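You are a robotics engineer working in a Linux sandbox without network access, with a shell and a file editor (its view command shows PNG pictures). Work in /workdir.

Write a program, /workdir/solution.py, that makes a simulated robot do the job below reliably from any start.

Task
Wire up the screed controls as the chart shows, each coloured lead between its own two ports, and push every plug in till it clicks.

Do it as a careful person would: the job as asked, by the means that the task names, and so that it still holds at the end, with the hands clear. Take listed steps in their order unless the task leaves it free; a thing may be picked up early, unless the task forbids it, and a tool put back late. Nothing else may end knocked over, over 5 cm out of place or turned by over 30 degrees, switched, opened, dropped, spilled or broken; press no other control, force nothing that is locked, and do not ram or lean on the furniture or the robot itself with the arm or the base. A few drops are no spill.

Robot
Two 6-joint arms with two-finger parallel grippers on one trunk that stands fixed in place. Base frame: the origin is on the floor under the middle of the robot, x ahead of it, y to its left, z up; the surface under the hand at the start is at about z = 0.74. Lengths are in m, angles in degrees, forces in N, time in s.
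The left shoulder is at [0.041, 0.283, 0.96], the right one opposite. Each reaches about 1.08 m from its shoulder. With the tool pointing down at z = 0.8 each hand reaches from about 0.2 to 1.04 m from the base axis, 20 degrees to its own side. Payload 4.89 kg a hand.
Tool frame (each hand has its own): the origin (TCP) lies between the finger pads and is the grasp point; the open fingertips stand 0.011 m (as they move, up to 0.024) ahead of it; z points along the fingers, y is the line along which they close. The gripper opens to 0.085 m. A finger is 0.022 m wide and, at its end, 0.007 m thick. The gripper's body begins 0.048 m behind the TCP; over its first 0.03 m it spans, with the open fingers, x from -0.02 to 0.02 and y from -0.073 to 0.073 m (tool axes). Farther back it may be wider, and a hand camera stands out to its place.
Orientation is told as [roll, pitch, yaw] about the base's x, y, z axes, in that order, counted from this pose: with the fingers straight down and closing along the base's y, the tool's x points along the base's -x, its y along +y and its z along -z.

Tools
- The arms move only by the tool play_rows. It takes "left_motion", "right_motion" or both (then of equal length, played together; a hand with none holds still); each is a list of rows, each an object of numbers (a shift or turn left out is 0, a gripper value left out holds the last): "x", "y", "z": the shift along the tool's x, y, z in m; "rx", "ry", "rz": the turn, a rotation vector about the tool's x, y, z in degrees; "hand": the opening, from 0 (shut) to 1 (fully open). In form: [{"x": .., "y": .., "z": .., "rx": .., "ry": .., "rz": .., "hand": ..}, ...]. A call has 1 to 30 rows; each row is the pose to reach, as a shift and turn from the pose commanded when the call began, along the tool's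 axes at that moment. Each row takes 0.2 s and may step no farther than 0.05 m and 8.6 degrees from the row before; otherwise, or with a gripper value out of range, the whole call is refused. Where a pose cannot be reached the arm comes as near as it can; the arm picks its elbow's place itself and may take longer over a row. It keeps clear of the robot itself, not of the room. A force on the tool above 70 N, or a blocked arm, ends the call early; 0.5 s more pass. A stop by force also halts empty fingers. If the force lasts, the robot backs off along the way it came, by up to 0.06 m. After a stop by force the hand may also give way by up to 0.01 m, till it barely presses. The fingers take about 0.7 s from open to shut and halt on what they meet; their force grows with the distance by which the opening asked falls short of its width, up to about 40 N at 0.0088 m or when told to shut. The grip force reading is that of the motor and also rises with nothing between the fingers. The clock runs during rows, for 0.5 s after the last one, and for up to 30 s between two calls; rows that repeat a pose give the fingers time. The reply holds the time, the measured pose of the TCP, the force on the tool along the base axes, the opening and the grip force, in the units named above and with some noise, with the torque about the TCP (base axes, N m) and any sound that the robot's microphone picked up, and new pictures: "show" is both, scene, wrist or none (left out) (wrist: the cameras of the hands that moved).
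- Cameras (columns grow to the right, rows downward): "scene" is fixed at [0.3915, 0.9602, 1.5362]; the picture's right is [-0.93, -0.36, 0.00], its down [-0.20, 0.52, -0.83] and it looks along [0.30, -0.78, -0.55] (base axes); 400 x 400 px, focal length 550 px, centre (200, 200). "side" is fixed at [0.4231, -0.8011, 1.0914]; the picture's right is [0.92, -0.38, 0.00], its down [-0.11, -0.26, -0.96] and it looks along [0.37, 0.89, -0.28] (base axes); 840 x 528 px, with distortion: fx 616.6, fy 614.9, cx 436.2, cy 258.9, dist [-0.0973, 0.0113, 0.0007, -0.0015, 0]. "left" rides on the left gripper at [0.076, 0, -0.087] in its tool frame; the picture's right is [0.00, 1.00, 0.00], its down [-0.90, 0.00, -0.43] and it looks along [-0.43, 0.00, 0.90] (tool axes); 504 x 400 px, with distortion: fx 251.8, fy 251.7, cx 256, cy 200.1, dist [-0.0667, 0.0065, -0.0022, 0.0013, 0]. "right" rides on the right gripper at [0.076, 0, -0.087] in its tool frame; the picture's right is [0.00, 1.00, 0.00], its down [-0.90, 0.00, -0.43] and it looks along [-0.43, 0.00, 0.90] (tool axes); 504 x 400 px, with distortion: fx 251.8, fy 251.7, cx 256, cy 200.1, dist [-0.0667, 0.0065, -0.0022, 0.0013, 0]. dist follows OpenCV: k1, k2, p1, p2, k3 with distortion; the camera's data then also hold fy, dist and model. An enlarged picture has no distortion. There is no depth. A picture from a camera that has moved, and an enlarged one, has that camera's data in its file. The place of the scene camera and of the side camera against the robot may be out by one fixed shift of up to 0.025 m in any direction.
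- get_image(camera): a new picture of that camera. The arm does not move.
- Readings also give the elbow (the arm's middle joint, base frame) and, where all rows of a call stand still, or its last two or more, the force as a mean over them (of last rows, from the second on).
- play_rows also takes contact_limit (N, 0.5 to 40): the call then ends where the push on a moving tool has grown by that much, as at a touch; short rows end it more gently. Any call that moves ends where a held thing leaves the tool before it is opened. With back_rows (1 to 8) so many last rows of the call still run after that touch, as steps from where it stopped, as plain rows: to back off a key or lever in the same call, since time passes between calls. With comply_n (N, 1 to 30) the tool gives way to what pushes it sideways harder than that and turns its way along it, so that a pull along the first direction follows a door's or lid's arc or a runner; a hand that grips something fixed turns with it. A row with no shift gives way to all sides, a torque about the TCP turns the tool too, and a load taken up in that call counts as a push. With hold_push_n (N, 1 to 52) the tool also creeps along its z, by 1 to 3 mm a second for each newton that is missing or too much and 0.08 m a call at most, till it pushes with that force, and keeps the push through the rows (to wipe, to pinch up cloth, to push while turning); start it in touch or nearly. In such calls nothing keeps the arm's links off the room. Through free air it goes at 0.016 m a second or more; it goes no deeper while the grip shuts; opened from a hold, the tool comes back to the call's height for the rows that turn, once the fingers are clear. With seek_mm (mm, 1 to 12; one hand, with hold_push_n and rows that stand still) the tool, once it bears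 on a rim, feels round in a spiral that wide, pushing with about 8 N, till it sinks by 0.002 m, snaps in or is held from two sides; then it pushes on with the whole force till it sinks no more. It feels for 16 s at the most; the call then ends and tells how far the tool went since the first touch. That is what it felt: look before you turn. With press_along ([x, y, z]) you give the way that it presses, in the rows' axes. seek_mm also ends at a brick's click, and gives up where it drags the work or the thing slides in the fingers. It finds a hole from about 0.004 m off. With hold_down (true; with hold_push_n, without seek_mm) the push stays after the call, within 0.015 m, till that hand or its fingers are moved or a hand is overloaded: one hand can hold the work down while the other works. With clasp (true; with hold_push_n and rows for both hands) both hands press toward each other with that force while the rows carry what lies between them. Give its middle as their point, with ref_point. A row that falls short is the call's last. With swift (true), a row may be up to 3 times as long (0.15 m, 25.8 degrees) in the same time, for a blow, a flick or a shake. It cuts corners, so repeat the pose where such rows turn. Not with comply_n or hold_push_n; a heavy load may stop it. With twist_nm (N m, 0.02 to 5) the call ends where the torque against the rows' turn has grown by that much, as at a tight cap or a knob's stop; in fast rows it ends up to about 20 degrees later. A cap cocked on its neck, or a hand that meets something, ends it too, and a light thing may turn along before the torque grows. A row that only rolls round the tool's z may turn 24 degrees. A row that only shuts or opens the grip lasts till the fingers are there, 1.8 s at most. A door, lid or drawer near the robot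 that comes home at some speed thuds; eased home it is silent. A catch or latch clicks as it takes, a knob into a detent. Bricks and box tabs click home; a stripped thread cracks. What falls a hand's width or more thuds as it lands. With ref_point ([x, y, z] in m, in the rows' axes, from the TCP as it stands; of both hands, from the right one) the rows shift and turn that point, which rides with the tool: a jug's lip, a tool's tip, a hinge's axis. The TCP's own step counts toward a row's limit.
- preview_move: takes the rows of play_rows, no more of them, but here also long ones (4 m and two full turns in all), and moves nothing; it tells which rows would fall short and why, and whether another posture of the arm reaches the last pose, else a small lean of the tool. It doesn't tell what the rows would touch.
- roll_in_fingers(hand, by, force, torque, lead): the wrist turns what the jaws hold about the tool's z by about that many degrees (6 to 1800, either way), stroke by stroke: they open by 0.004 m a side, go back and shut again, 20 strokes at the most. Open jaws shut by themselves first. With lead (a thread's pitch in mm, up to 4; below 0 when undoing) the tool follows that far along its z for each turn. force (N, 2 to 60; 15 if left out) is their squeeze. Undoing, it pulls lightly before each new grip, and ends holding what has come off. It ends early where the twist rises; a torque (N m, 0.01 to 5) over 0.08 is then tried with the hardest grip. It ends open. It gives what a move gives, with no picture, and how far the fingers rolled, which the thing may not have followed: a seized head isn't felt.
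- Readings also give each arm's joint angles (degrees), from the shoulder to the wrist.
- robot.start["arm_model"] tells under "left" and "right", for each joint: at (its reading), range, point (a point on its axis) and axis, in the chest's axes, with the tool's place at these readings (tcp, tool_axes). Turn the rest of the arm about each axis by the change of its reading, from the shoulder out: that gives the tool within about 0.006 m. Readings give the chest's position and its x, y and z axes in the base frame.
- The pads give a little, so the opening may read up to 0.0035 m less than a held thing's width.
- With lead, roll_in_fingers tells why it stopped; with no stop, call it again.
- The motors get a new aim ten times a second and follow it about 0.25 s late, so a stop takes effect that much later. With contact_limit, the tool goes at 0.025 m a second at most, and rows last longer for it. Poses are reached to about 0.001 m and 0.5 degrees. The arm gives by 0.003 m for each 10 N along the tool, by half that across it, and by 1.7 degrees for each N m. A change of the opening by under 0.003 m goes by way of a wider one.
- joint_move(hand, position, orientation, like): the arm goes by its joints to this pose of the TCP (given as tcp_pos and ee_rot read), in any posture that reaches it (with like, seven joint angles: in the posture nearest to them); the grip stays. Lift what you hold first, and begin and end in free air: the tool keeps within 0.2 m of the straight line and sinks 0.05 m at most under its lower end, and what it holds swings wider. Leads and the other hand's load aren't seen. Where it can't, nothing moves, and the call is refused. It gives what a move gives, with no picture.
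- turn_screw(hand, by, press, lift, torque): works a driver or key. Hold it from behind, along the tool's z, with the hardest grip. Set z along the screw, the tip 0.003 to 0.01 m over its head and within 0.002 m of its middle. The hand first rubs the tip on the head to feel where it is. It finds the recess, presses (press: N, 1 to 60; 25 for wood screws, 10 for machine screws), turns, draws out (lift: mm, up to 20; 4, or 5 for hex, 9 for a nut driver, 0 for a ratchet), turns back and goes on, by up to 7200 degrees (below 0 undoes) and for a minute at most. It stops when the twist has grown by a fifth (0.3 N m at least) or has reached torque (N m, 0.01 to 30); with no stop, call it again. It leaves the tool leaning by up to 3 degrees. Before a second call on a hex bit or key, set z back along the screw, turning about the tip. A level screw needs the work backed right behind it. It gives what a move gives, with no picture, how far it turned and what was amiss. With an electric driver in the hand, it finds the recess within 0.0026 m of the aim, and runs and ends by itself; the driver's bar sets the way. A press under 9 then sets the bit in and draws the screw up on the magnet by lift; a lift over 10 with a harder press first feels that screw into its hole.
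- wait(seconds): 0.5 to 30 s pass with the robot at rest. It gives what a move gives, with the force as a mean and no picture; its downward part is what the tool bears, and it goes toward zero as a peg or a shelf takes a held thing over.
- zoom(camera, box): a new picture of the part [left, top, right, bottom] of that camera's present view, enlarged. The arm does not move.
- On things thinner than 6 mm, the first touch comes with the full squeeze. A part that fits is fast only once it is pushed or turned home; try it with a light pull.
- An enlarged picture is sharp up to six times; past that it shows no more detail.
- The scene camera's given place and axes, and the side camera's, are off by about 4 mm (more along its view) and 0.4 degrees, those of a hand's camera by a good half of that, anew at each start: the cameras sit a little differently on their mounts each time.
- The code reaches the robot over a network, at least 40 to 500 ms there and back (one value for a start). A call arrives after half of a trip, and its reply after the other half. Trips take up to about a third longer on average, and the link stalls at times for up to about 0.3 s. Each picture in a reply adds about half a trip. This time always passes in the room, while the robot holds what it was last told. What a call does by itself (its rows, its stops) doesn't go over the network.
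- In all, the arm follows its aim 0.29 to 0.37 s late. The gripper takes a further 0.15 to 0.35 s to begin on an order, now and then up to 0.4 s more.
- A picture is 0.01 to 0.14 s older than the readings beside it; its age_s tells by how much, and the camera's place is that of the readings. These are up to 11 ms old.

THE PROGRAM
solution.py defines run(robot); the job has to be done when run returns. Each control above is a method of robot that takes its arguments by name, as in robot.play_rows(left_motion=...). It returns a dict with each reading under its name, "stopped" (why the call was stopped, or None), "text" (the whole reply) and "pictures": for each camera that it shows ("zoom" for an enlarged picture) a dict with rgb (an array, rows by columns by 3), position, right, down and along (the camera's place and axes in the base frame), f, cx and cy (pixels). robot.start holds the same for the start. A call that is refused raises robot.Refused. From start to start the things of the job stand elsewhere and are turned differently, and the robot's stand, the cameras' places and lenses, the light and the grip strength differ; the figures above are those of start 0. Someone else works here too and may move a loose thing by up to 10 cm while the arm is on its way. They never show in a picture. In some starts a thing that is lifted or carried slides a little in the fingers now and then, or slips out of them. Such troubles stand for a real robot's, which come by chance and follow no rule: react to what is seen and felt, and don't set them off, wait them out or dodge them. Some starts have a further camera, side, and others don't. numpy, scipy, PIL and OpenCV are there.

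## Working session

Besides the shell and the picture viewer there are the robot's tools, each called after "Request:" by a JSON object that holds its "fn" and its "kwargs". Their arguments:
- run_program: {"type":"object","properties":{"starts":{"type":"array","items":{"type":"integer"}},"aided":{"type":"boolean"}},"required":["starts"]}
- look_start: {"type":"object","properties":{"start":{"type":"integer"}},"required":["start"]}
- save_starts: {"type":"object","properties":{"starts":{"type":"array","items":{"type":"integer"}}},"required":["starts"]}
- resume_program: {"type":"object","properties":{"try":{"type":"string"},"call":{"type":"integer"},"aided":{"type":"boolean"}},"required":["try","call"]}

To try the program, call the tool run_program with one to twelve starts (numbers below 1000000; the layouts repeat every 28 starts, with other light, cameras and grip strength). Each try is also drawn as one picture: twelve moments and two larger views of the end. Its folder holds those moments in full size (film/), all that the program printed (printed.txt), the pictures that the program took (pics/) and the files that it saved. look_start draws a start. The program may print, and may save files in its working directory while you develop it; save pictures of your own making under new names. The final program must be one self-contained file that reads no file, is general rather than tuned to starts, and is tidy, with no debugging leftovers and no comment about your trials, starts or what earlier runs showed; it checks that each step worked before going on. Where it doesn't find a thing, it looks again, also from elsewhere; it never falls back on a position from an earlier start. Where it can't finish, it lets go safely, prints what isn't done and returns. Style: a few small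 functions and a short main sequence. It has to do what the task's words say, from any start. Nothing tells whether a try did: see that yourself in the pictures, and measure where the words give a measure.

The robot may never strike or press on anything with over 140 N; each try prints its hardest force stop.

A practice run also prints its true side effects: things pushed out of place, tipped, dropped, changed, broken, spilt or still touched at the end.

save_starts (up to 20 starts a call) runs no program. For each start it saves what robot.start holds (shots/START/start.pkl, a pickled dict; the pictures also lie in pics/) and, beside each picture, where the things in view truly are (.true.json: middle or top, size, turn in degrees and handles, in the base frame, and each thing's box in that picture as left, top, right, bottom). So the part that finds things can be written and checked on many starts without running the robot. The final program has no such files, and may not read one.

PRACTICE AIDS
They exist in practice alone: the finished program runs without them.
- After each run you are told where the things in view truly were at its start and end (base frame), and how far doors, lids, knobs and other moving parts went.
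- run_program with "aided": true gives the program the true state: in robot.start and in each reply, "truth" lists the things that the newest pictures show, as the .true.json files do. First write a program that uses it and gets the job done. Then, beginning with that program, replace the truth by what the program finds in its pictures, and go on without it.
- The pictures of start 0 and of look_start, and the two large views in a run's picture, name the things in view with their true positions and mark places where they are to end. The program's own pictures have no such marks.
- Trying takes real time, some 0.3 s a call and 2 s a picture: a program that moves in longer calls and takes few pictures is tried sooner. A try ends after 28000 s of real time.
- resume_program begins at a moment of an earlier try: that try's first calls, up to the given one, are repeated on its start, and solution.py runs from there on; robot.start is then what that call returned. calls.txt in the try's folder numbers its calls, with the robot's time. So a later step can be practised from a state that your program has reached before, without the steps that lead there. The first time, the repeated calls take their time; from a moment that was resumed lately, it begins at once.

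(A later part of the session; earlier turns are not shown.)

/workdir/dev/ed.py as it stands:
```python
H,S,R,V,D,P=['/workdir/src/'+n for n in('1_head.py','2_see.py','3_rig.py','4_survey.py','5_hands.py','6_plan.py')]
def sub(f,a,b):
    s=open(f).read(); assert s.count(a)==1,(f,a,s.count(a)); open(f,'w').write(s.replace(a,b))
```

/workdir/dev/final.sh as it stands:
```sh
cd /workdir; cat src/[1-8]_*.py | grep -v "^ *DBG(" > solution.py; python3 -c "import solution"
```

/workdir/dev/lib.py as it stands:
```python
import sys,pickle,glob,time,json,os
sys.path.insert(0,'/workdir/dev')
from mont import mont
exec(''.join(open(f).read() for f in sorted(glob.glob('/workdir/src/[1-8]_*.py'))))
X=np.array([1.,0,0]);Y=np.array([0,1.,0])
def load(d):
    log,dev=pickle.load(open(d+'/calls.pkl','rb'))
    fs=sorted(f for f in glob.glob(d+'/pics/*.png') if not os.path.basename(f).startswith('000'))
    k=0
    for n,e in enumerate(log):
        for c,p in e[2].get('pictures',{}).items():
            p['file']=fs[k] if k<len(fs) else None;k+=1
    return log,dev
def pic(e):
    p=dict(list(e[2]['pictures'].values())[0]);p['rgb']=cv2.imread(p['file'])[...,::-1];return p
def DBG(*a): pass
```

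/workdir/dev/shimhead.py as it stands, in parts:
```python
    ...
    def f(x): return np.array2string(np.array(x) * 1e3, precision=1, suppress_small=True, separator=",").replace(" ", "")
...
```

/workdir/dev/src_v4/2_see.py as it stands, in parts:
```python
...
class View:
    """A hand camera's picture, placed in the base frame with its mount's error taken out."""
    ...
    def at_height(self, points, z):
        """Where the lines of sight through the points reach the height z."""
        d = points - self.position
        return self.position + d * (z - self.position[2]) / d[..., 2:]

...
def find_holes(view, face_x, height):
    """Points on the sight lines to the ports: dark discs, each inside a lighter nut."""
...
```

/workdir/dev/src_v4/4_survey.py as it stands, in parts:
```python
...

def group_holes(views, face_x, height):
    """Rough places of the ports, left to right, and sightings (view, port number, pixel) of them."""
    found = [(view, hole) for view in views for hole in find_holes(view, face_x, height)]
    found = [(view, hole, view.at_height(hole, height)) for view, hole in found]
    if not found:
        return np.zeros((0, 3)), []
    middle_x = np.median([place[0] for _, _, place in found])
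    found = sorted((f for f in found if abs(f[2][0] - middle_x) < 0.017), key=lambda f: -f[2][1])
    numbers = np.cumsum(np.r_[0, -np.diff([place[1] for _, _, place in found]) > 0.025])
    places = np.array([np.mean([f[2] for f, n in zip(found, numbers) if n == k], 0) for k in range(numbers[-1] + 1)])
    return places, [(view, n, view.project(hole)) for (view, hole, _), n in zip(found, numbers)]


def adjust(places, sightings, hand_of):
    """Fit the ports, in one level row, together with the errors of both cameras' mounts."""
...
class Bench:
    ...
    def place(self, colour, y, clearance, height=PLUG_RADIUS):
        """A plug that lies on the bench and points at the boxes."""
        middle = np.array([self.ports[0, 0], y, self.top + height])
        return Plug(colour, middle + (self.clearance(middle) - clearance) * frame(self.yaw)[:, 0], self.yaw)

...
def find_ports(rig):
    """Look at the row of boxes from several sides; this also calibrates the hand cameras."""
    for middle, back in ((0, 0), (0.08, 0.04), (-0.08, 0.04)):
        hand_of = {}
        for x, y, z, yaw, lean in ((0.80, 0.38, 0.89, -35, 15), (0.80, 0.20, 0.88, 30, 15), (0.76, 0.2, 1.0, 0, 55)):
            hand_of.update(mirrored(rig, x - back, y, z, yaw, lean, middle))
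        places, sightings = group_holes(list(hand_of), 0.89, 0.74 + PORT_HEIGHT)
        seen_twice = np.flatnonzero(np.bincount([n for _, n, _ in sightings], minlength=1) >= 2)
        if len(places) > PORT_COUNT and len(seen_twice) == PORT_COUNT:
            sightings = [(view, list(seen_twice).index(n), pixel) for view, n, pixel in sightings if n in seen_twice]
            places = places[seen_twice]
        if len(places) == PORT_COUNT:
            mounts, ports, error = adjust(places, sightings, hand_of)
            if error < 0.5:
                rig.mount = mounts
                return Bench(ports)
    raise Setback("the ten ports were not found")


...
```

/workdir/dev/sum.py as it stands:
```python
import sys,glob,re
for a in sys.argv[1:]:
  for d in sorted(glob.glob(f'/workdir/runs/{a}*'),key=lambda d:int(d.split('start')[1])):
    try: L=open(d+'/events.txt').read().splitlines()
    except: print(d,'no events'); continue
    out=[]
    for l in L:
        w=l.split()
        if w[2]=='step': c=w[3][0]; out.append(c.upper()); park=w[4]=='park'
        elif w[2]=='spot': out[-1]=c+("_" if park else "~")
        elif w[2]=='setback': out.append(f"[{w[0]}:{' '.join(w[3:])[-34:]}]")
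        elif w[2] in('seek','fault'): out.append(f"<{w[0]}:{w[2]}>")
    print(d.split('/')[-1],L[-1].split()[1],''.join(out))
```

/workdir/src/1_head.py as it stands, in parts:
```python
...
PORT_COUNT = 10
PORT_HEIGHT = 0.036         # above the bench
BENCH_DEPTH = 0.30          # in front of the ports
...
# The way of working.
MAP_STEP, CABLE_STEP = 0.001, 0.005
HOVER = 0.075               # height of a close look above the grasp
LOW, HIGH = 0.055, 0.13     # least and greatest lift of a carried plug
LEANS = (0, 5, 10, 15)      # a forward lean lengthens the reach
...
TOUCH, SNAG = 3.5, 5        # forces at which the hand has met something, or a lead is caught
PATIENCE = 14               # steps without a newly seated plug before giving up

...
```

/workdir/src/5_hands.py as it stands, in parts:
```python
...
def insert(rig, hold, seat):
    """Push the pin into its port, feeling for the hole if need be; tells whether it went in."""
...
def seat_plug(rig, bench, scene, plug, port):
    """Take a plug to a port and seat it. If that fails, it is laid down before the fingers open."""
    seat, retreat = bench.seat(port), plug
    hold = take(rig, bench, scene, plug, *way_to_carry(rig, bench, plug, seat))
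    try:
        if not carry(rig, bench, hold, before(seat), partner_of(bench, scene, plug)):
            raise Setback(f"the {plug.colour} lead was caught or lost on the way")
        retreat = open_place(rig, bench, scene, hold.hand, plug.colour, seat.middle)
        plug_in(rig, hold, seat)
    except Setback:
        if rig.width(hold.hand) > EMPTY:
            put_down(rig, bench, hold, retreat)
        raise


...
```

```bash
cd /workdir; python3 dev/sum.py 018 | sed 's/ead was caught or lost on the way//g; s/\[[0-9]*:l\?\]//g' | cut -c1-260; awk '/fault/{f=1} f' runs/018_start115/events.txt | head -60 | cut -c1-190
```

```text
018_start108 t991.9 PPr_BB<145:fault>By_<199:fault>GG<249:fault>GGr~RRy~YY
018_start109 t1018.1 PPg_r_<115:fault>B<136:fault>b~BBy~YY<290:fault>YGGr~RR
018_start110 t855.6 g_r_P<66:fault>P<84:fault>PPBBYYGGr~RR
018_start111 t966.8 PP<62:fault>Pb_g_RR<183:fault>r~RBBy~<315:fault>y~YYGG
018_start113 t820.9 PP<56:fault>Pb~B<123:fault>BBg_RRy~<276:fault>YYGG
018_start115 t1104.2 PPb_<89:fault>y_GGRRB[243:the blue cable cannot be gripped]B[250:the blue cable cannot be gripped]B[257:the blue cable cannot be gripped]B[266:m for the fingers at the blue plug]B[275:the blue cable cannot be gripped]B[284:m for the finger
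018_start117 t966.4 PPb_y_GGRRBBy~<327:fault>y~Y<368:fault>Y<384:fault>YY
018_start118 t1069.5 PPg_<86:fault>g_r_BBy~YYGG<313:fault>Gr~R<381:fault>r~RR<455:seek>
018_start126 t1045.2 PP<58:fault>P<77:fault>Pr_<128:fault>r_BBr~RRy_GGy~YY
018_start128 t1001.2 p~PPg~<109:fault>g~G<145:fault>G<164:fault>g~GGr_BBYYr~RR
018_start130 t968.1 PPr_<93:fault>B<112:fault>BB<162:fault>By_GGr~RRy~YY
018_start135 t919.6 PPGG<122:fault>Gr_<170:fault>BBy~YYr~R<358:fault>RR
89 t143.2 fault lay_out 20 30 [0.7973, -0.2659, 0.9988] 0.0
90 t174.5 laid let go by the harness 0.0 [0.7973, -0.2659, 0.9988]
90 t174.5 setback the blue lead was caught or lost on the way
97 t180.7 step yellow park cost inf relaid 0 | 8+89  | [796.,332.7] y-36 s0.97 [751.,271.5] y-36 s0.96 -> None
99 t185.5 spot yellow 70 36 3 [0.621 0.409 0.748] -124
110 t201.1 pinch left [-1.5  1.   0. ] -3 0.765 0.0036
112 t239.2 laid None 0.0036 [0.594, 0.4893, 0.7692]
119 t250.5 step green ready cost 0.46 relaid 0 | 8+89  | [759.4,104.1] y27 s0.95 *[724.8,171.7] y26 s0.95 -> 0
121 t254.2 grasp [-3.,0.,30.,1.5] cost 0.00 sc 0.97 err [2.3,0.,1.1] yaw 1 tilt 90
128 t263.8 hold l lean 0 w 0.0145 slide -2.5 true [-2.3,0.3,-0.1] tilt 90
131 t283.2 hold l lean 0 w 0.0145 slide -0.3 true [-0.,-0.2,-0.3] tilt 90
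134 t289.5 push missing -0.2 ['snap'] F [0.7, 0.7, -0.2] rot [-0.1, 0.8, 0.0]  the force on the tool changed by as much as 
137 t294.1 press missing -0.5 ['snap'] F [-1.5, -0.7, -0.9] rot [0.0, 1.3, 0.0] the force on the tool changed by as much as w
142 t300.7 ease left -0.7795 0.0003
149 t309.5 step green ready cost 0.00 relaid 0 | 7+089  | *[779.,114.5] y-66 s0.99 -> 1
151 t313.9 grasp [-3.,0.,30.,1.5] cost 0.00 sc 0.99 err [1.3,0.5,0.1] yaw 0 tilt 90
159 t324.9 hold l lean 0 w 0.015 slide -1.9 true [-0.9,-0.1,-0.2] tilt 89
162 t340.8 hold l lean 0 w 0.015 slide 1.1 true [0.8,0.3,-0.8] tilt 89
166 t348.3 push missing 0.0 ['snap'] F [0.0, 0.2, -1.2] rot [0.2, 0.9, 0.1]  the force on the tool changed by as much as 
169 t353.0 press missing -0.3 ['snap'] F [-1.0, -0.2, 0.2] rot [0.2, 1.0, 0.1] the force on the tool changed by as much as w
174 t359.6 ease left -1.481 0.0001
181 t368.6 step red ready cost 0.01 relaid 0 | 6+0189  | *[745.5,-87.] y18 s0.97 [725.2,-13.8] y17 s0.95 -> 5
183 t372.5 grasp [-3.,0.,30.,1.5] cost 0.00 sc 0.97 err [1.1,0.2,1.1] yaw -1 tilt 90
191 t384.0 hold r lean 0 w 0.0149 slide -1.7 true [-0.8,0.2,-0.1] tilt 90
194 t399.0 hold r lean 0 w 0.0149 slide 0.1 true [0.4,-0.2,-0.7] tilt 90
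197 t405.3 push missing 0.3 ['snap'] F [-1.4, 0.8, -0.6] rot [-0.2, 0.6, -0.3] : the force on the tool changed by as much as
200 t409.9 press missing 0.1 ['snap'] F [0.1, -0.5, 0.7] rot [-0.2, 0.9, -0.2]  the force on the tool changed by as much as 
203 t413.9 ease right 0.4006 0.0
210 t422.9 step red ready cost 0.00 relaid 0 | 5+01589  | *[758.,39.] y48 s0.93 -> 3
212 t426.8 grasp [-3.,0.,30.,1.5] cost 0.00 sc 0.90 err [2.2,0.6,0.1] yaw 1 tilt 90
221 t438.8 hold l lean 0 w 0.0146 slide -3.1 true [-2.2,-0.1,-2.1] tilt 90
224 t454.1 hold l lean 0 w 0.0146 slide 0.1 true [0.6,-0.,-1.8] tilt 90
228 t461.4 push missing 0.9 ['snap'] F [0.2, 0.4, 0.0] rot [0.2, 0.8, -0.3]  the force on the tool changed by as much as 
231 t465.9 press missing 0.7 ['snap'] F [0.0, 0.1, 0.3] rot [0.2, 0.7, -0.2] the force on the tool changed by as much as w
234 t470.0 ease left -0.1297 0.0004
241 t479.0 step blue ready cost 3.44 relaid 0 | 4+013589  | *[823.7,-241.3] y150 s0.99 [816.5,-309.] y126 s0.97 -> 6
243 t483.6 setback the blue cable cannot be gripped
248 t487.3 step blue ready cost 3.19 relaid 1 | 4+013589  | *[823.5,-241.] y150 s0.99 [816.3,-308.6] y126 s0.98 -> 6
250 t491.9 setback the blue cable cannot be gripped
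255 t495.6 step blue ready cost 3.47 relaid 2 | 4+013589  | *[823.7,-241.3] y150 s0.98 [816.5,-308.5] y126 s0.98 -> 6
257 t500.2 setback the blue cable cannot be gripped
262 t504.0 step blue ready cost 3.19 relaid 3 | 4+013589  | *[823.,-240.5] y150 s0.98 [816.5,-308.5] y126 s0.98 -> 6
266 t512.3 grasp [-3.,0.,30.,5.] cost 2.65 sc 0.96 err [8.4,-1.3,-13.9] yaw 0 tilt 57
266 t512.3 setback there is no room for the fingers at the blue plug
273 t521.9 step blue ready cost 4.40 relaid 3 | 4+013589  | *[823.5,-241.] y150 s0.99 [816.5,-309.] y126 s0.98 -> 6
275 t526.4 setback the blue cable cannot be gripped
280 t530.1 step blue ready cost 4.43 relaid 4 | 4+013589  | *[823.5,-241.] y150 s0.99 [816.5,-309.] y126 s0.98 -> 6
284 t538.4 grasp [-3.,0.,30.,5.] cost 2.65 sc 0.95 err [8.7,-0.8,-13.9] yaw -0 tilt 57
284 t538.4 setback there is no room for the fingers at the blue plug
291 t548.0 step blue ready cost 5.16 relaid 4 | 4+013589  | [823.,-240.6] y150 s0.99 *[816.3,-308.6] y126 s0.98 -> 7
293 t552.5 setback the blue cable cannot be gripped
298 t556.3 step blue ready cost 5.18 relaid 5 | 4+013589  | [823.,-240.6] y150 s0.99 *[816.3,-308.6] y126 s0.97 -> 7
300 t561.7 grasp [-3.,0.,30.,1.5] cost 0.00 sc 0.98 err [4.5,1.1,-4.9] yaw -6 tilt 68
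307 t572.0 hold r lean 0 w 0.0145 slide -1.9 true [-4.9,0.6,4.] tilt 68
310 t587.0 hold r lean 0 w 0.0145 slide -0.3 true [-3.6,0.3,3.6] tilt 71
313 t592.8 push missing 3.9 [] F [-2.9, -0.7, 3.4] rot [0.1, 0.3, -0.4] : the force on the tool changed by as much as
314 t592.8 hold r lean 0 w 0.0145 slide -0.5 true [-3.,-0.,4.1] tilt 71
318 t598.1 hold r lean 0 w 0.0 slide -25.1 true [13.9,2.3,-29.3] tilt 90
318 t598.1 setback the blue plug is not in the fingers
325 t608.0 step blue ready cost 3.61 relaid 5 | 4+013589  | *[868.,-198.] y-6 s0.97 [856.,-221.6] y18 s0.94 -> 6
```

```bash
cd /workdir; cat dev/maps.py; cat dev/mont.py
```

```text
# top-down mosaics of overlooks:  maps.py out run[:indices][@y0,y1] ...
from lib import *
def overlooks(d):
    log,dev=load(d)
    ports,wiring,mount,wood=dev['bench']
    out=[];cur=[]
    for n,e in enumerate(log):
        if e[0]=='zoom' and 'overlook' in e[3]:
            cur.append((e,e[1]['camera']))
            if len(cur)==4: out.append((n+1,cur));cur=[]
    class L:
        def __len__(s): return len(out)
        def __getitem__(s,k): return out[k][0],[View(pic(e),mount[h],wood[h]) for e,h in out[k][1]]
    return Bench(ports,wiring),L()
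def mosaic(bench,views,step=0.0022,ys=(0.62,-0.62)):
    o=bench.ports.mean(0)+(PLUG_RADIUS-PORT_HEIGHT)*UP
    pts=grid(o,-AHEAD,np.arange(-0.01,0.33,step),-LEFT,np.arange(-ys[0],-ys[1],step))
    y=(pts[...,1]-o[1])[...,None]
    S=[v.sample(pts) for v in views]
    im=np.where(y>0.3,S[1],np.where(y>0,S[0],np.where(y>-0.3,S[2],S[3])))
    return np.uint8(im[...,::-1]).copy()
if __name__=='__main__':
    ims=[];lab=[]
    for a in sys.argv[2:]:
        a,_,ys=a.partition('@'); ys=[float(v) for v in ys.split(',')] if ys else (0.62,-0.62)
        d,_,idx=a.partition(':')
        b,ov=overlooks('/workdir/runs/'+d)
        if '-' in idx[1:] and ',' not in idx: lo,hi=idx.split('-'); idx=','.join(map(str,range(int(lo),min(int(hi)+1,len(ov)))))
        for k in ([int(i) for i in idx.split(',')] if idx else range(len(ov))):
            n,v=ov[k]; ims.append(mosaic(b,v,ys=ys,step=0.0022 if ys[0]-ys[1]>0.8 else 0.0015));lab.append(f"{d.split('start')[1]}#{k} c{n}")
    cv2.imwrite(sys.argv[1],mont(ims,min(len(ims),max(1,1760//max(i.shape[1] for i in ims))),lab))
import sys,cv2,numpy as np,os
def mont(ims,cols,labels=None):
    h=max(i.shape[0] for i in ims); w=max(i.shape[1] for i in ims)
    rows=(len(ims)+cols-1)//cols
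    o=np.zeros((rows*h,cols*w,3),np.uint8)
    for k,i in enumerate(ims):
        i=i.copy()
        if labels: cv2.putText(i,str(labels[k]),(4,18),0,0.6,(0,255,255),2)
        o[k//cols*h:k//cols*h+i.shape[0],k%cols*w:k%cols*w+i.shape[1]]=i
    return o
if __name__=='__main__':
    out,cols=sys.argv[1],int(sys.argv[2])
    fs=sys.argv[3:]
    cv2.imwrite(out,mont([cv2.imread(f) for f in fs],cols,[os.path.basename(f)[:-4] for f in fs]))
```

```bash
cd /workdir; python3 dev/maps.py dev/a.png 018_start115:2-4@0.05,-0.5 018_start115:8,9,16,17,18,19,20,21,22@0.05,-0.5;  awk '$1>=325 && $1<=440' runs/018_start115/events.txt | grep -v " hold \| ease \| press " | cut -c1-170
```

```text
325 t608.0 step blue ready cost 3.61 relaid 5 | 4+013589  | *[868.,-198.] y-6 s0.97 [856.,-221.6] y18 s0.94 -> 6
327 t612.4 grasp [-11.,5.5,30.,5.] cost 1.86 sc 0.97 err [2.2,-0.1,0.1] yaw 1 tilt 90
327 t612.4 setback there is no room for the fingers at the blue plug
334 t619.4 step blue ready cost 4.81 relaid 5 | 4+013589  | *[867.,-198.] y-6 s0.96 [855.,-222.2] y16 s0.95 -> 6
336 t622.8 grasp [-3.,5.5,30.,5.] cost 1.59 sc 0.98 err [2.,0.2,0.1] yaw 1 tilt 90
336 t622.8 setback there is no room for the fingers at the blue plug
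343 t629.9 step blue ready cost 5.60 relaid 5 | 4+013589  | [868.,-198.] y-6 s0.96 *[855.5,-221.5] y17 s0.94 -> 7
345 t633.5 grasp [-7.,1.,21.,1.5] cost 1.15 sc 0.96 err [2.2,0.4,0.1] yaw 1 tilt 90
345 t633.5 setback there is no room for the fingers at the blue plug
352 t641.5 step blue ready cost 6.01 relaid 5 | 4+013589  | *[867.,-198.] y-6 s0.97 [855.7,-221.6] y17 s0.94 -> 6
354 t647.1 spot blue 70 36 3 [ 0.672 -0.218  0.748] -85
363 t660.4 pinch right [0.5 0.  0. ] -9 0.7645 0.0041
364 t691.0 laid None 0.0041 [0.5918, -0.1562, 0.7672]
371 t702.1 step blue ready cost 0.01 relaid 6 | 4+013589  | *[775.5,-106.] y0 s0.98 [770.8,-210.4] y0 s0.97 -> 6
373 t705.6 grasp [-3.,0.,30.,1.5] cost 0.00 sc 0.98 err [0.9,0.2,0.1] yaw 3 tilt 90
386 t736.6 push missing 0.6 ['snap'] F [-0.8, 0.1, 0.2] rot [-0.2, 0.6, -0.2] : the force on the tool changed by as much as
401 t757.0 step blue ready cost 0.00 relaid 0 | 3+0135689  | *[776.,-219.5] y-36 s0.95 -> 7
403 t760.3 grasp [-3.,0.,30.,1.5] cost 0.00 sc 0.98 err [2.1,0.5,0.1] yaw 0 tilt 90
415 t789.7 push missing 0.7 ['snap'] F [-0.9, -0.8, -0.2] rot [-0.1, 0.3, -0.1] : the force on the tool changed by as much as
430 t811.5 step yellow ready cost 2.03 relaid 0 | 2+01356789  | [780.3,447.6] y0 s0.97 *[778.7,532.] y-2 s0.92 -> 2
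432 t816.0 spot yellow 70 36 3 [0.594 0.487 0.748] -84
```

View /workdir/dev/a.png

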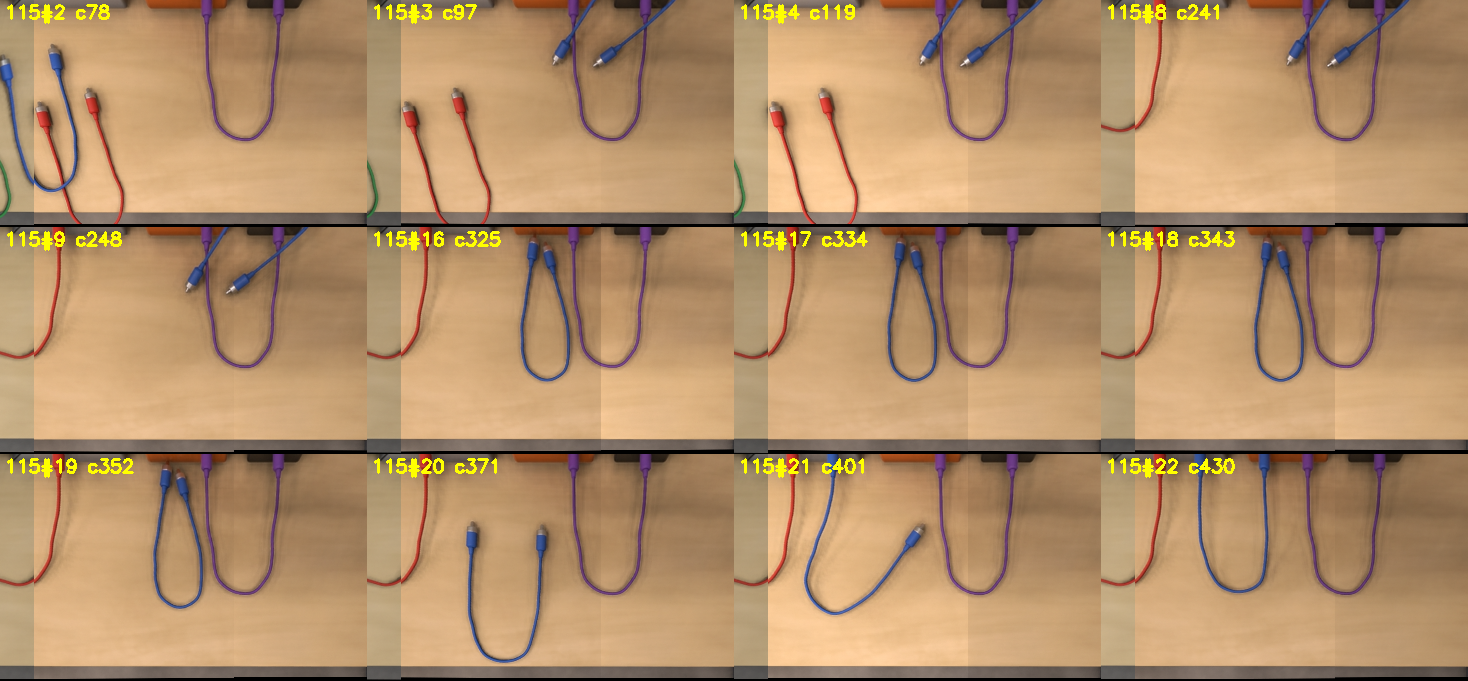

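```bash
cd /workdir; cat dev/lib.py; cat > dev/t13.py <<'E'
from lib import *
import glob,time
runs=sorted(glob.glob('/workdir/runs/01[478]_*'))
for d in runs:
    log,dev=load(d)
    views=[View(pic(e)) for e in log if e[0]=='get_image' and 'mirrored' in e[3]+['mirrored']*('<dictcomp>' in e[3])][:6]
    t=time.process_time()
    out=[]
    allx=[]
    for g in np.arange(0.78,1.01,0.04):
        xs=[v.at_height(h,0.776)[0] for v in views for h in find_holes(v,g,0.776)]
        out.append(f"{len(xs)}/{sum(abs(x-0.89)<0.017 for x in xs)}"); allx+=xs
    print(d[-12:],len(views),' '.join(out),round(np.median(allx),4),round(time.process_time()-t,1))
E
python3 dev/t13.py
```

```text
import sys,pickle,glob,time,json,os
sys.path.insert(0,'/workdir/dev')
from mont import mont
exec(''.join(open(f).read() for f in sorted(glob.glob('/workdir/src/[1-8]_*.py'))))
X=np.array([1.,0,0]);Y=np.array([0,1.,0])
def load(d):
    log,dev=pickle.load(open(d+'/calls.pkl','rb'))
    fs=sorted(f for f in glob.glob(d+'/pics/*.png') if not os.path.basename(f).startswith('000'))
    k=0
    for n,e in enumerate(log):
        for c,p in e[2].get('pictures',{}).items():
            p['file']=fs[k] if k<len(fs) else None;k+=1
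    return log,dev
def pic(e):
    p=dict(list(e[2]['pictures'].values())[0]);p['rgb']=cv2.imread(p['file'])[...,::-1];return p
def DBG(*a): pass
s/014_start1 6 0/0 0/0 18/18 24/24 1/0 1/0 0.8909 1.9
/014_start14 6 0/0 0/0 23/23 25/25 0/0 0/0 0.8913 1.8
/014_start15 6 0/0 0/0 15/15 25/25 0/0 0/0 0.8933 1.8
/014_start16 6 0/0 0/0 25/25 26/26 1/0 0/0 0.8871 1.8
/014_start17 6 0/0 0/0 23/23 26/26 1/0 1/0 0.8893 1.8
/014_start18 6 0/0 0/0 25/25 26/26 1/0 1/0 0.8879 2.0
/014_start19 6 0/0 0/0 25/25 26/26 0/0 0/0 0.8888 1.9
/014_start20 6 0/0 0/0 25/25 25/25 1/0 1/0 0.8876 2.0
/014_start23 6 0/0 0/0 19/19 26/26 1/0 1/0 0.8885 1.9
s/014_start3 6 0/0 0/0 18/18 25/25 0/0 1/0 0.8895 1.8
s/014_start5 6 0/0 0/0 19/19 26/26 1/0 1/0 0.892 1.7
s/014_start6 6 0/0 0/0 26/26 26/26 1/0 1/0 0.8874 1.8
017_start105 6 0/0 0/0 18/18 26/26 0/0 0/0 0.8906 1.8
017_start106 6 0/0 0/0 17/17 25/25 0/0 0/0 0.8902 1.8
/017_start84 6 0/0 0/0 20/20 25/25 0/0 0/0 0.8919 1.9
/017_start86 6 0/0 0/0 26/26 26/26 0/0 0/0 0.8889 1.9
/017_start88 6 0/0 0/0 26/26 26/26 1/0 0/0 0.8852 1.8
/017_start91 6 0/0 0/0 19/19 25/25 0/0 0/0 0.8922 1.9
/017_start92 6 0/0 0/0 22/22 25/25 0/0 0/0 0.8886 1.8
/017_start93 6 0/0 0/0 22/22 26/26 1/0 0/0 0.8922 1.9
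/017_start94 6 0/0 0/0 14/14 26/26 0/0 0/0 0.8925 1.8
/017_start95 6 0/0 0/0 25/25 26/26 0/0 0/0 0.8868 1.9
/017_start96 6 0/0 0/0 22/22 25/25 0/0 0/0 0.889 1.8
/017_start97 6 0/0 0/0 21/21 26/26 0/0 1/0 0.888 1.8
018_start108 6 0/0 0/0 22/22 25/25 0/0 0/0 0.8889 1.8
018_start109 6 0/0 0/0 20/20 26/26 1/0 0/0 0.8881 1.9
018_start110 6 0/0 0/0 26/26 26/26 0/0 1/0 0.8875 1.8
018_start111 6 0/0 0/0 17/17 27/27 0/0 0/0 0.8904 1.8
018_start113 6 0/0 0/0 25/25 25/25 0/0 1/0 0.8882 1.8
018_start115 6 0/0 0/0 20/20 26/26 0/0 1/0 0.8903 1.8
018_start117 6 0/0 0/0 17/17 25/25 0/0 0/0 0.8897 1.8
018_start118 6 0/0 0/0 17/17 26/26 1/0 2/0 0.8883 1.8
018_start126 6 0/0 0/0 20/20 25/25 1/0 1/0 0.8927 1.8
018_start128 6 0/0 0/0 22/22 26/26 0/0 0/0 0.8906 1.9
018_start130 6 0/0 0/0 23/23 26/26 1/0 1/0 0.8897 1.8
018_start135 6 0/0 0/0 26/26 26/26 1/0 1/0 0.8893 1.9
```

```bash
cd /workdir; python3 - <<'E'
import sys; sys.path.insert(0,'dev')
from ed import *
sub(V,'''def group_holes(views, face_x, height):
    """Rough places of the ports, left to right, and sightings (view, port number, pixel) of them."""
    found = [(view, hole) for view in views for hole in find_holes(view, face_x, height)]
    found = [(view, hole, view.at_height(hole, height)) for view, hole in found]
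    if not found:
        return np.zeros((0, 3)), []
    middle_x = np.median([place[0] for _, _, place in found])
    found = sorted((f for f in found if abs(f[2][0] - middle_x) < 0.017), key=lambda f: -f[2][1])
''','''def group_holes(views, height):
    """Rough places of the ports, left to right, and sightings (view, port number, pixel) of them."""
    def holes_near(x):
        return [(view, hole, view.at_height(hole, height)) for view in views for hole in find_holes(view, x, height)]

    face_x = np.median([place[0] for x in ROW_SEARCH for _, _, place in holes_near(x)] or ROW_SEARCH)
    found = sorted((f for f in holes_near(face_x) if abs(f[2][0] - face_x) < 0.017), key=lambda f: -f[2][1])
    if not found:
        return np.zeros((0, 3)), []
''')
sub(V,"group_holes(list(hand_of), 0.89, 0.74 + PORT_HEIGHT)","group_holes(list(hand_of), BENCH_HEIGHT + PORT_HEIGHT)")
sub(H,"PORT_HEIGHT = 0.036 ","BENCH_HEIGHT = 0.74         # roughly; it is measured along with the ports\nPORT_HEIGHT = 0.036 ")
sub(H,"MAP_STEP, CABLE_STEP = 0.001, 0.005\n","MAP_STEP, CABLE_STEP = 0.001, 0.005\nROW_SEARCH = np.arange(0.75, 1.05, 0.03)   # distances ahead at which the ports are looked for\n")
sub(H,"PATIENCE = 14 ","PATIENCE = 22 ")
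E
cat > dev/t13.py <<'E'
from lib import *
runs=sorted(glob.glob('/workdir/runs/01[0-478]_*'))
for d in runs:
    try: log,dev=load(d)
    except Exception as e: continue
    es=[e for e in log if e[0]=='get_image'][:6]
    hand_of={View(pic(e)):e[1]['camera'] for e in es}
    places,sight=group_holes(list(hand_of),0.776)
    s=f"{len(places)} {len(sight)}"
    if len(places)==10:
        m,ports,err=adjust(places,sight,hand_of)
        s+=f" err {err:.2f} d {abs(ports-dev['bench'][0]).max()*1e3:.2f}"
    print(d.split('/')[-1],s,end=' | ')
E
python3 dev/t13.py
```

```text
010_start0 0 0 | 010_start7 0 0 | 011_start0 0 0 | 011_start7 0 0 | 012_start0 10 26 err 0.07 d 0.10 | 012_start1 10 24 err 0.03 d 0.03 | 012_start12 10 26 err 0.05 d 0.08 | 012_start15 10 24 err 0.04 d 0.09 | 012_start17 10 26 err 0.05 d 0.00 | 012_start3 10 25 err 0.04 d 0.04 | 012_start5 10 26 err 0.04 d 0.07 | 012_start6 10 26 err 0.05 d 0.09 | 012_start7 10 26 err 0.07 d 0.08 | 012_start8 10 24 err 0.07 d 0.14 | 013_start17 10 26 err 0.05 d 0.09 | 013_start19 10 25 err 0.04 d 0.16 | 013_start3 10 25 err 0.05 d 0.03 | 013_start6 10 26 err 0.05 d 0.05 | 014_start1 10 24 err 0.03 d 0.05 | 014_start14 10 25 err 0.05 d 0.05 | 014_start15 10 24 err 0.03 d 0.06 | 014_start16 10 26 err 0.05 d 0.16 | 014_start17 10 26 err 0.03 d 0.07 | 014_start18 10 26 err 0.05 d 0.07 | 014_start19 10 25 err 0.03 d 0.11 | 014_start20 10 25 err 0.05 d 0.06 | 014_start23 10 26 err 0.07 d 0.04 | 014_start3 10 25 err 0.11 d 0.03 | 014_start5 10 26 err 0.05 d 0.11 | 014_start6 10 26 err 0.04 d 0.09 | 017_start105 10 26 err 0.05 d 0.12 | 017_start106 10 25 err 0.05 d 0.04 | 017_start84 10 24 err 0.04 d 0.14 | 017_start86 10 26 err 0.09 d 0.07 | 017_start88 10 26 err 0.05 d 0.11 | 017_start91 10 25 err 0.05 d 0.06 | 017_start92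 10 25 err 0.05 d 0.14 | 017_start93 10 25 err 0.05 d 0.08 | 017_start94 10 26 err 0.05 d 0.03 | 017_start95 10 26 err 0.04 d 0.05 | 017_start96 10 26 err 0.05 d 0.06 | 017_start97 10 26 err 0.04 d 0.07 | 018_start108 10 25 err 0.06 d 0.07 | 018_start109 10 26 err 0.05 d 0.06 | 018_start110 10 26 err 0.05 d 0.02 | 018_start111 10 27 err 0.05 d 0.05 | 018_start113 10 25 err 0.03 d 0.16 | 018_start115 10 26 err 0.05 d 0.06 | 018_start117 10 25 err 0.04 d 0.06 | 018_start118 10 26 err 0.07 d 0.06 | 018_start126 10 25 err 0.05 d 0.07 | 018_start128 10 26 err 0.08 d 0.05 | 018_start130 10 26 err 0.05 d 0.00 | 018_start135 10 26 err 0.05 d 0.05 | 
```

```bash
cd /workdir; head -4 runs/010_start0/calls.txt; python3 - <<'E'
import pickle
for d in ('010_start0','011_start7'):
    log,dev=pickle.load(open(f'runs/{d}/calls.pkl','rb'))
    print(d,[(e[0],e[2].get('left_tcp_pos'),e[2].get('left_ee_rot')) for e in log[:10] if e[0]=='play_rows'], [e[1] for e in log if e[0]=='get_image'][:6])
E
sh dev/final.sh; wc -l solution.py; grep -n "DBG\|DEV\|open(\|pickle\|truth" solution.py; python3 - <<'E'
import ast,re,collections
src=open('/workdir/solution.py').read(); t=ast.parse(src)
used=collections.Counter(n.id for n in ast.walk(t) if isinstance(n,ast.Name) and isinstance(n.ctx,ast.Load))
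attrs=collections.Counter(n.attr for n in ast.walk(t) if isinstance(n,ast.Attribute))
for n in t.body:
    names=[]
    if isinstance(n,(ast.FunctionDef,ast.ClassDef)): names=[n.name]
    elif isinstance(n,ast.Assign): names=[x.id for tg in n.targets for x in ast.walk(tg) if isinstance(x,ast.Name)]
    elif isinstance(n,(ast.Import,ast.ImportFrom)): names=[a.asname or a.name for a in n.names]
    for k in names:
        if not used[k]: print('unused',k)
    if isinstance(n,ast.ClassDef):
        for m in n.body:
            if isinstance(m,ast.FunctionDef) and not attrs[m.name] and m.name!='__init__': print('unused method',n.name,m.name)
for f in ast.walk(t):
    if isinstance(f,ast.FunctionDef):
        L={n.id for n in ast.walk(f) if isinstance(n,ast.Name) and isinstance(n.ctx,ast.Load)}
        S={n.id for n in ast.walk(f) if isinstance(n,ast.Name) and isinstance(n.ctx,ast.Store)}|{a.arg for a in f.args.args}
        if S-L-{'_','self'}: print(f.name,'unused',S-L-{'_','self'})
print(max(len(l) for l in src.splitlines()), sum(len(l)>120 for l in src.splitlines()))
print(sorted(((f.end_lineno-f.lineno+1,f.name) for f in ast.walk(t) if isinstance(f,ast.FunctionDef)),reverse=True)[:6])
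E
```

```text
1 0.1 s get_image
010_start0 [] [{'camera': 'scene'}]
011_start7 [('play_rows', [0.6136, 0.3102, 1.0172], [0.0, 0.0, 0.0]), ('play_rows', [0.7911, 0.3531, 0.8137], [-0.1, 0.2, -18.1]), ('play_rows', [0.7911, 0.3529, 0.8139], [-0.1, 0.1, -18.1]), ('play_rows', [0.7895, 0.3513, 0.816], [-0.1, 0.1, -18.1]), ('play_rows', [0.7902, 0.3514, 0.8162], [0.2, -0.3, -18.1]), ('play_rows', [0.7905, 0.3516, 0.7661], [0.2, -0.3, -18.1]), ('play_rows', [0.7905, 0.3516, 0.7663], [0.2, -0.3, -18.1]), ('play_rows', [0.7904, 0.3524, 0.7654], [-0.1, 0.1, -17.6]), ('play_rows', [0.7904, 0.3523, 0.7656], [-0.1, 0.1, -17.6])] [{'camera': 'scene'}, {'camera': 'scene'}, {'camera': 'scene'}, {'camera': 'scene'}, {'camera': 'scene'}, {'camera': 'scene'}]
1156 solution.py
132 22
[(29, 'plan_grasp'), (20, 'read_chart'), (20, 'next_lead'), (20, 'advance'), (19, 'laying_place'), (18, 'find_plugs')]
```

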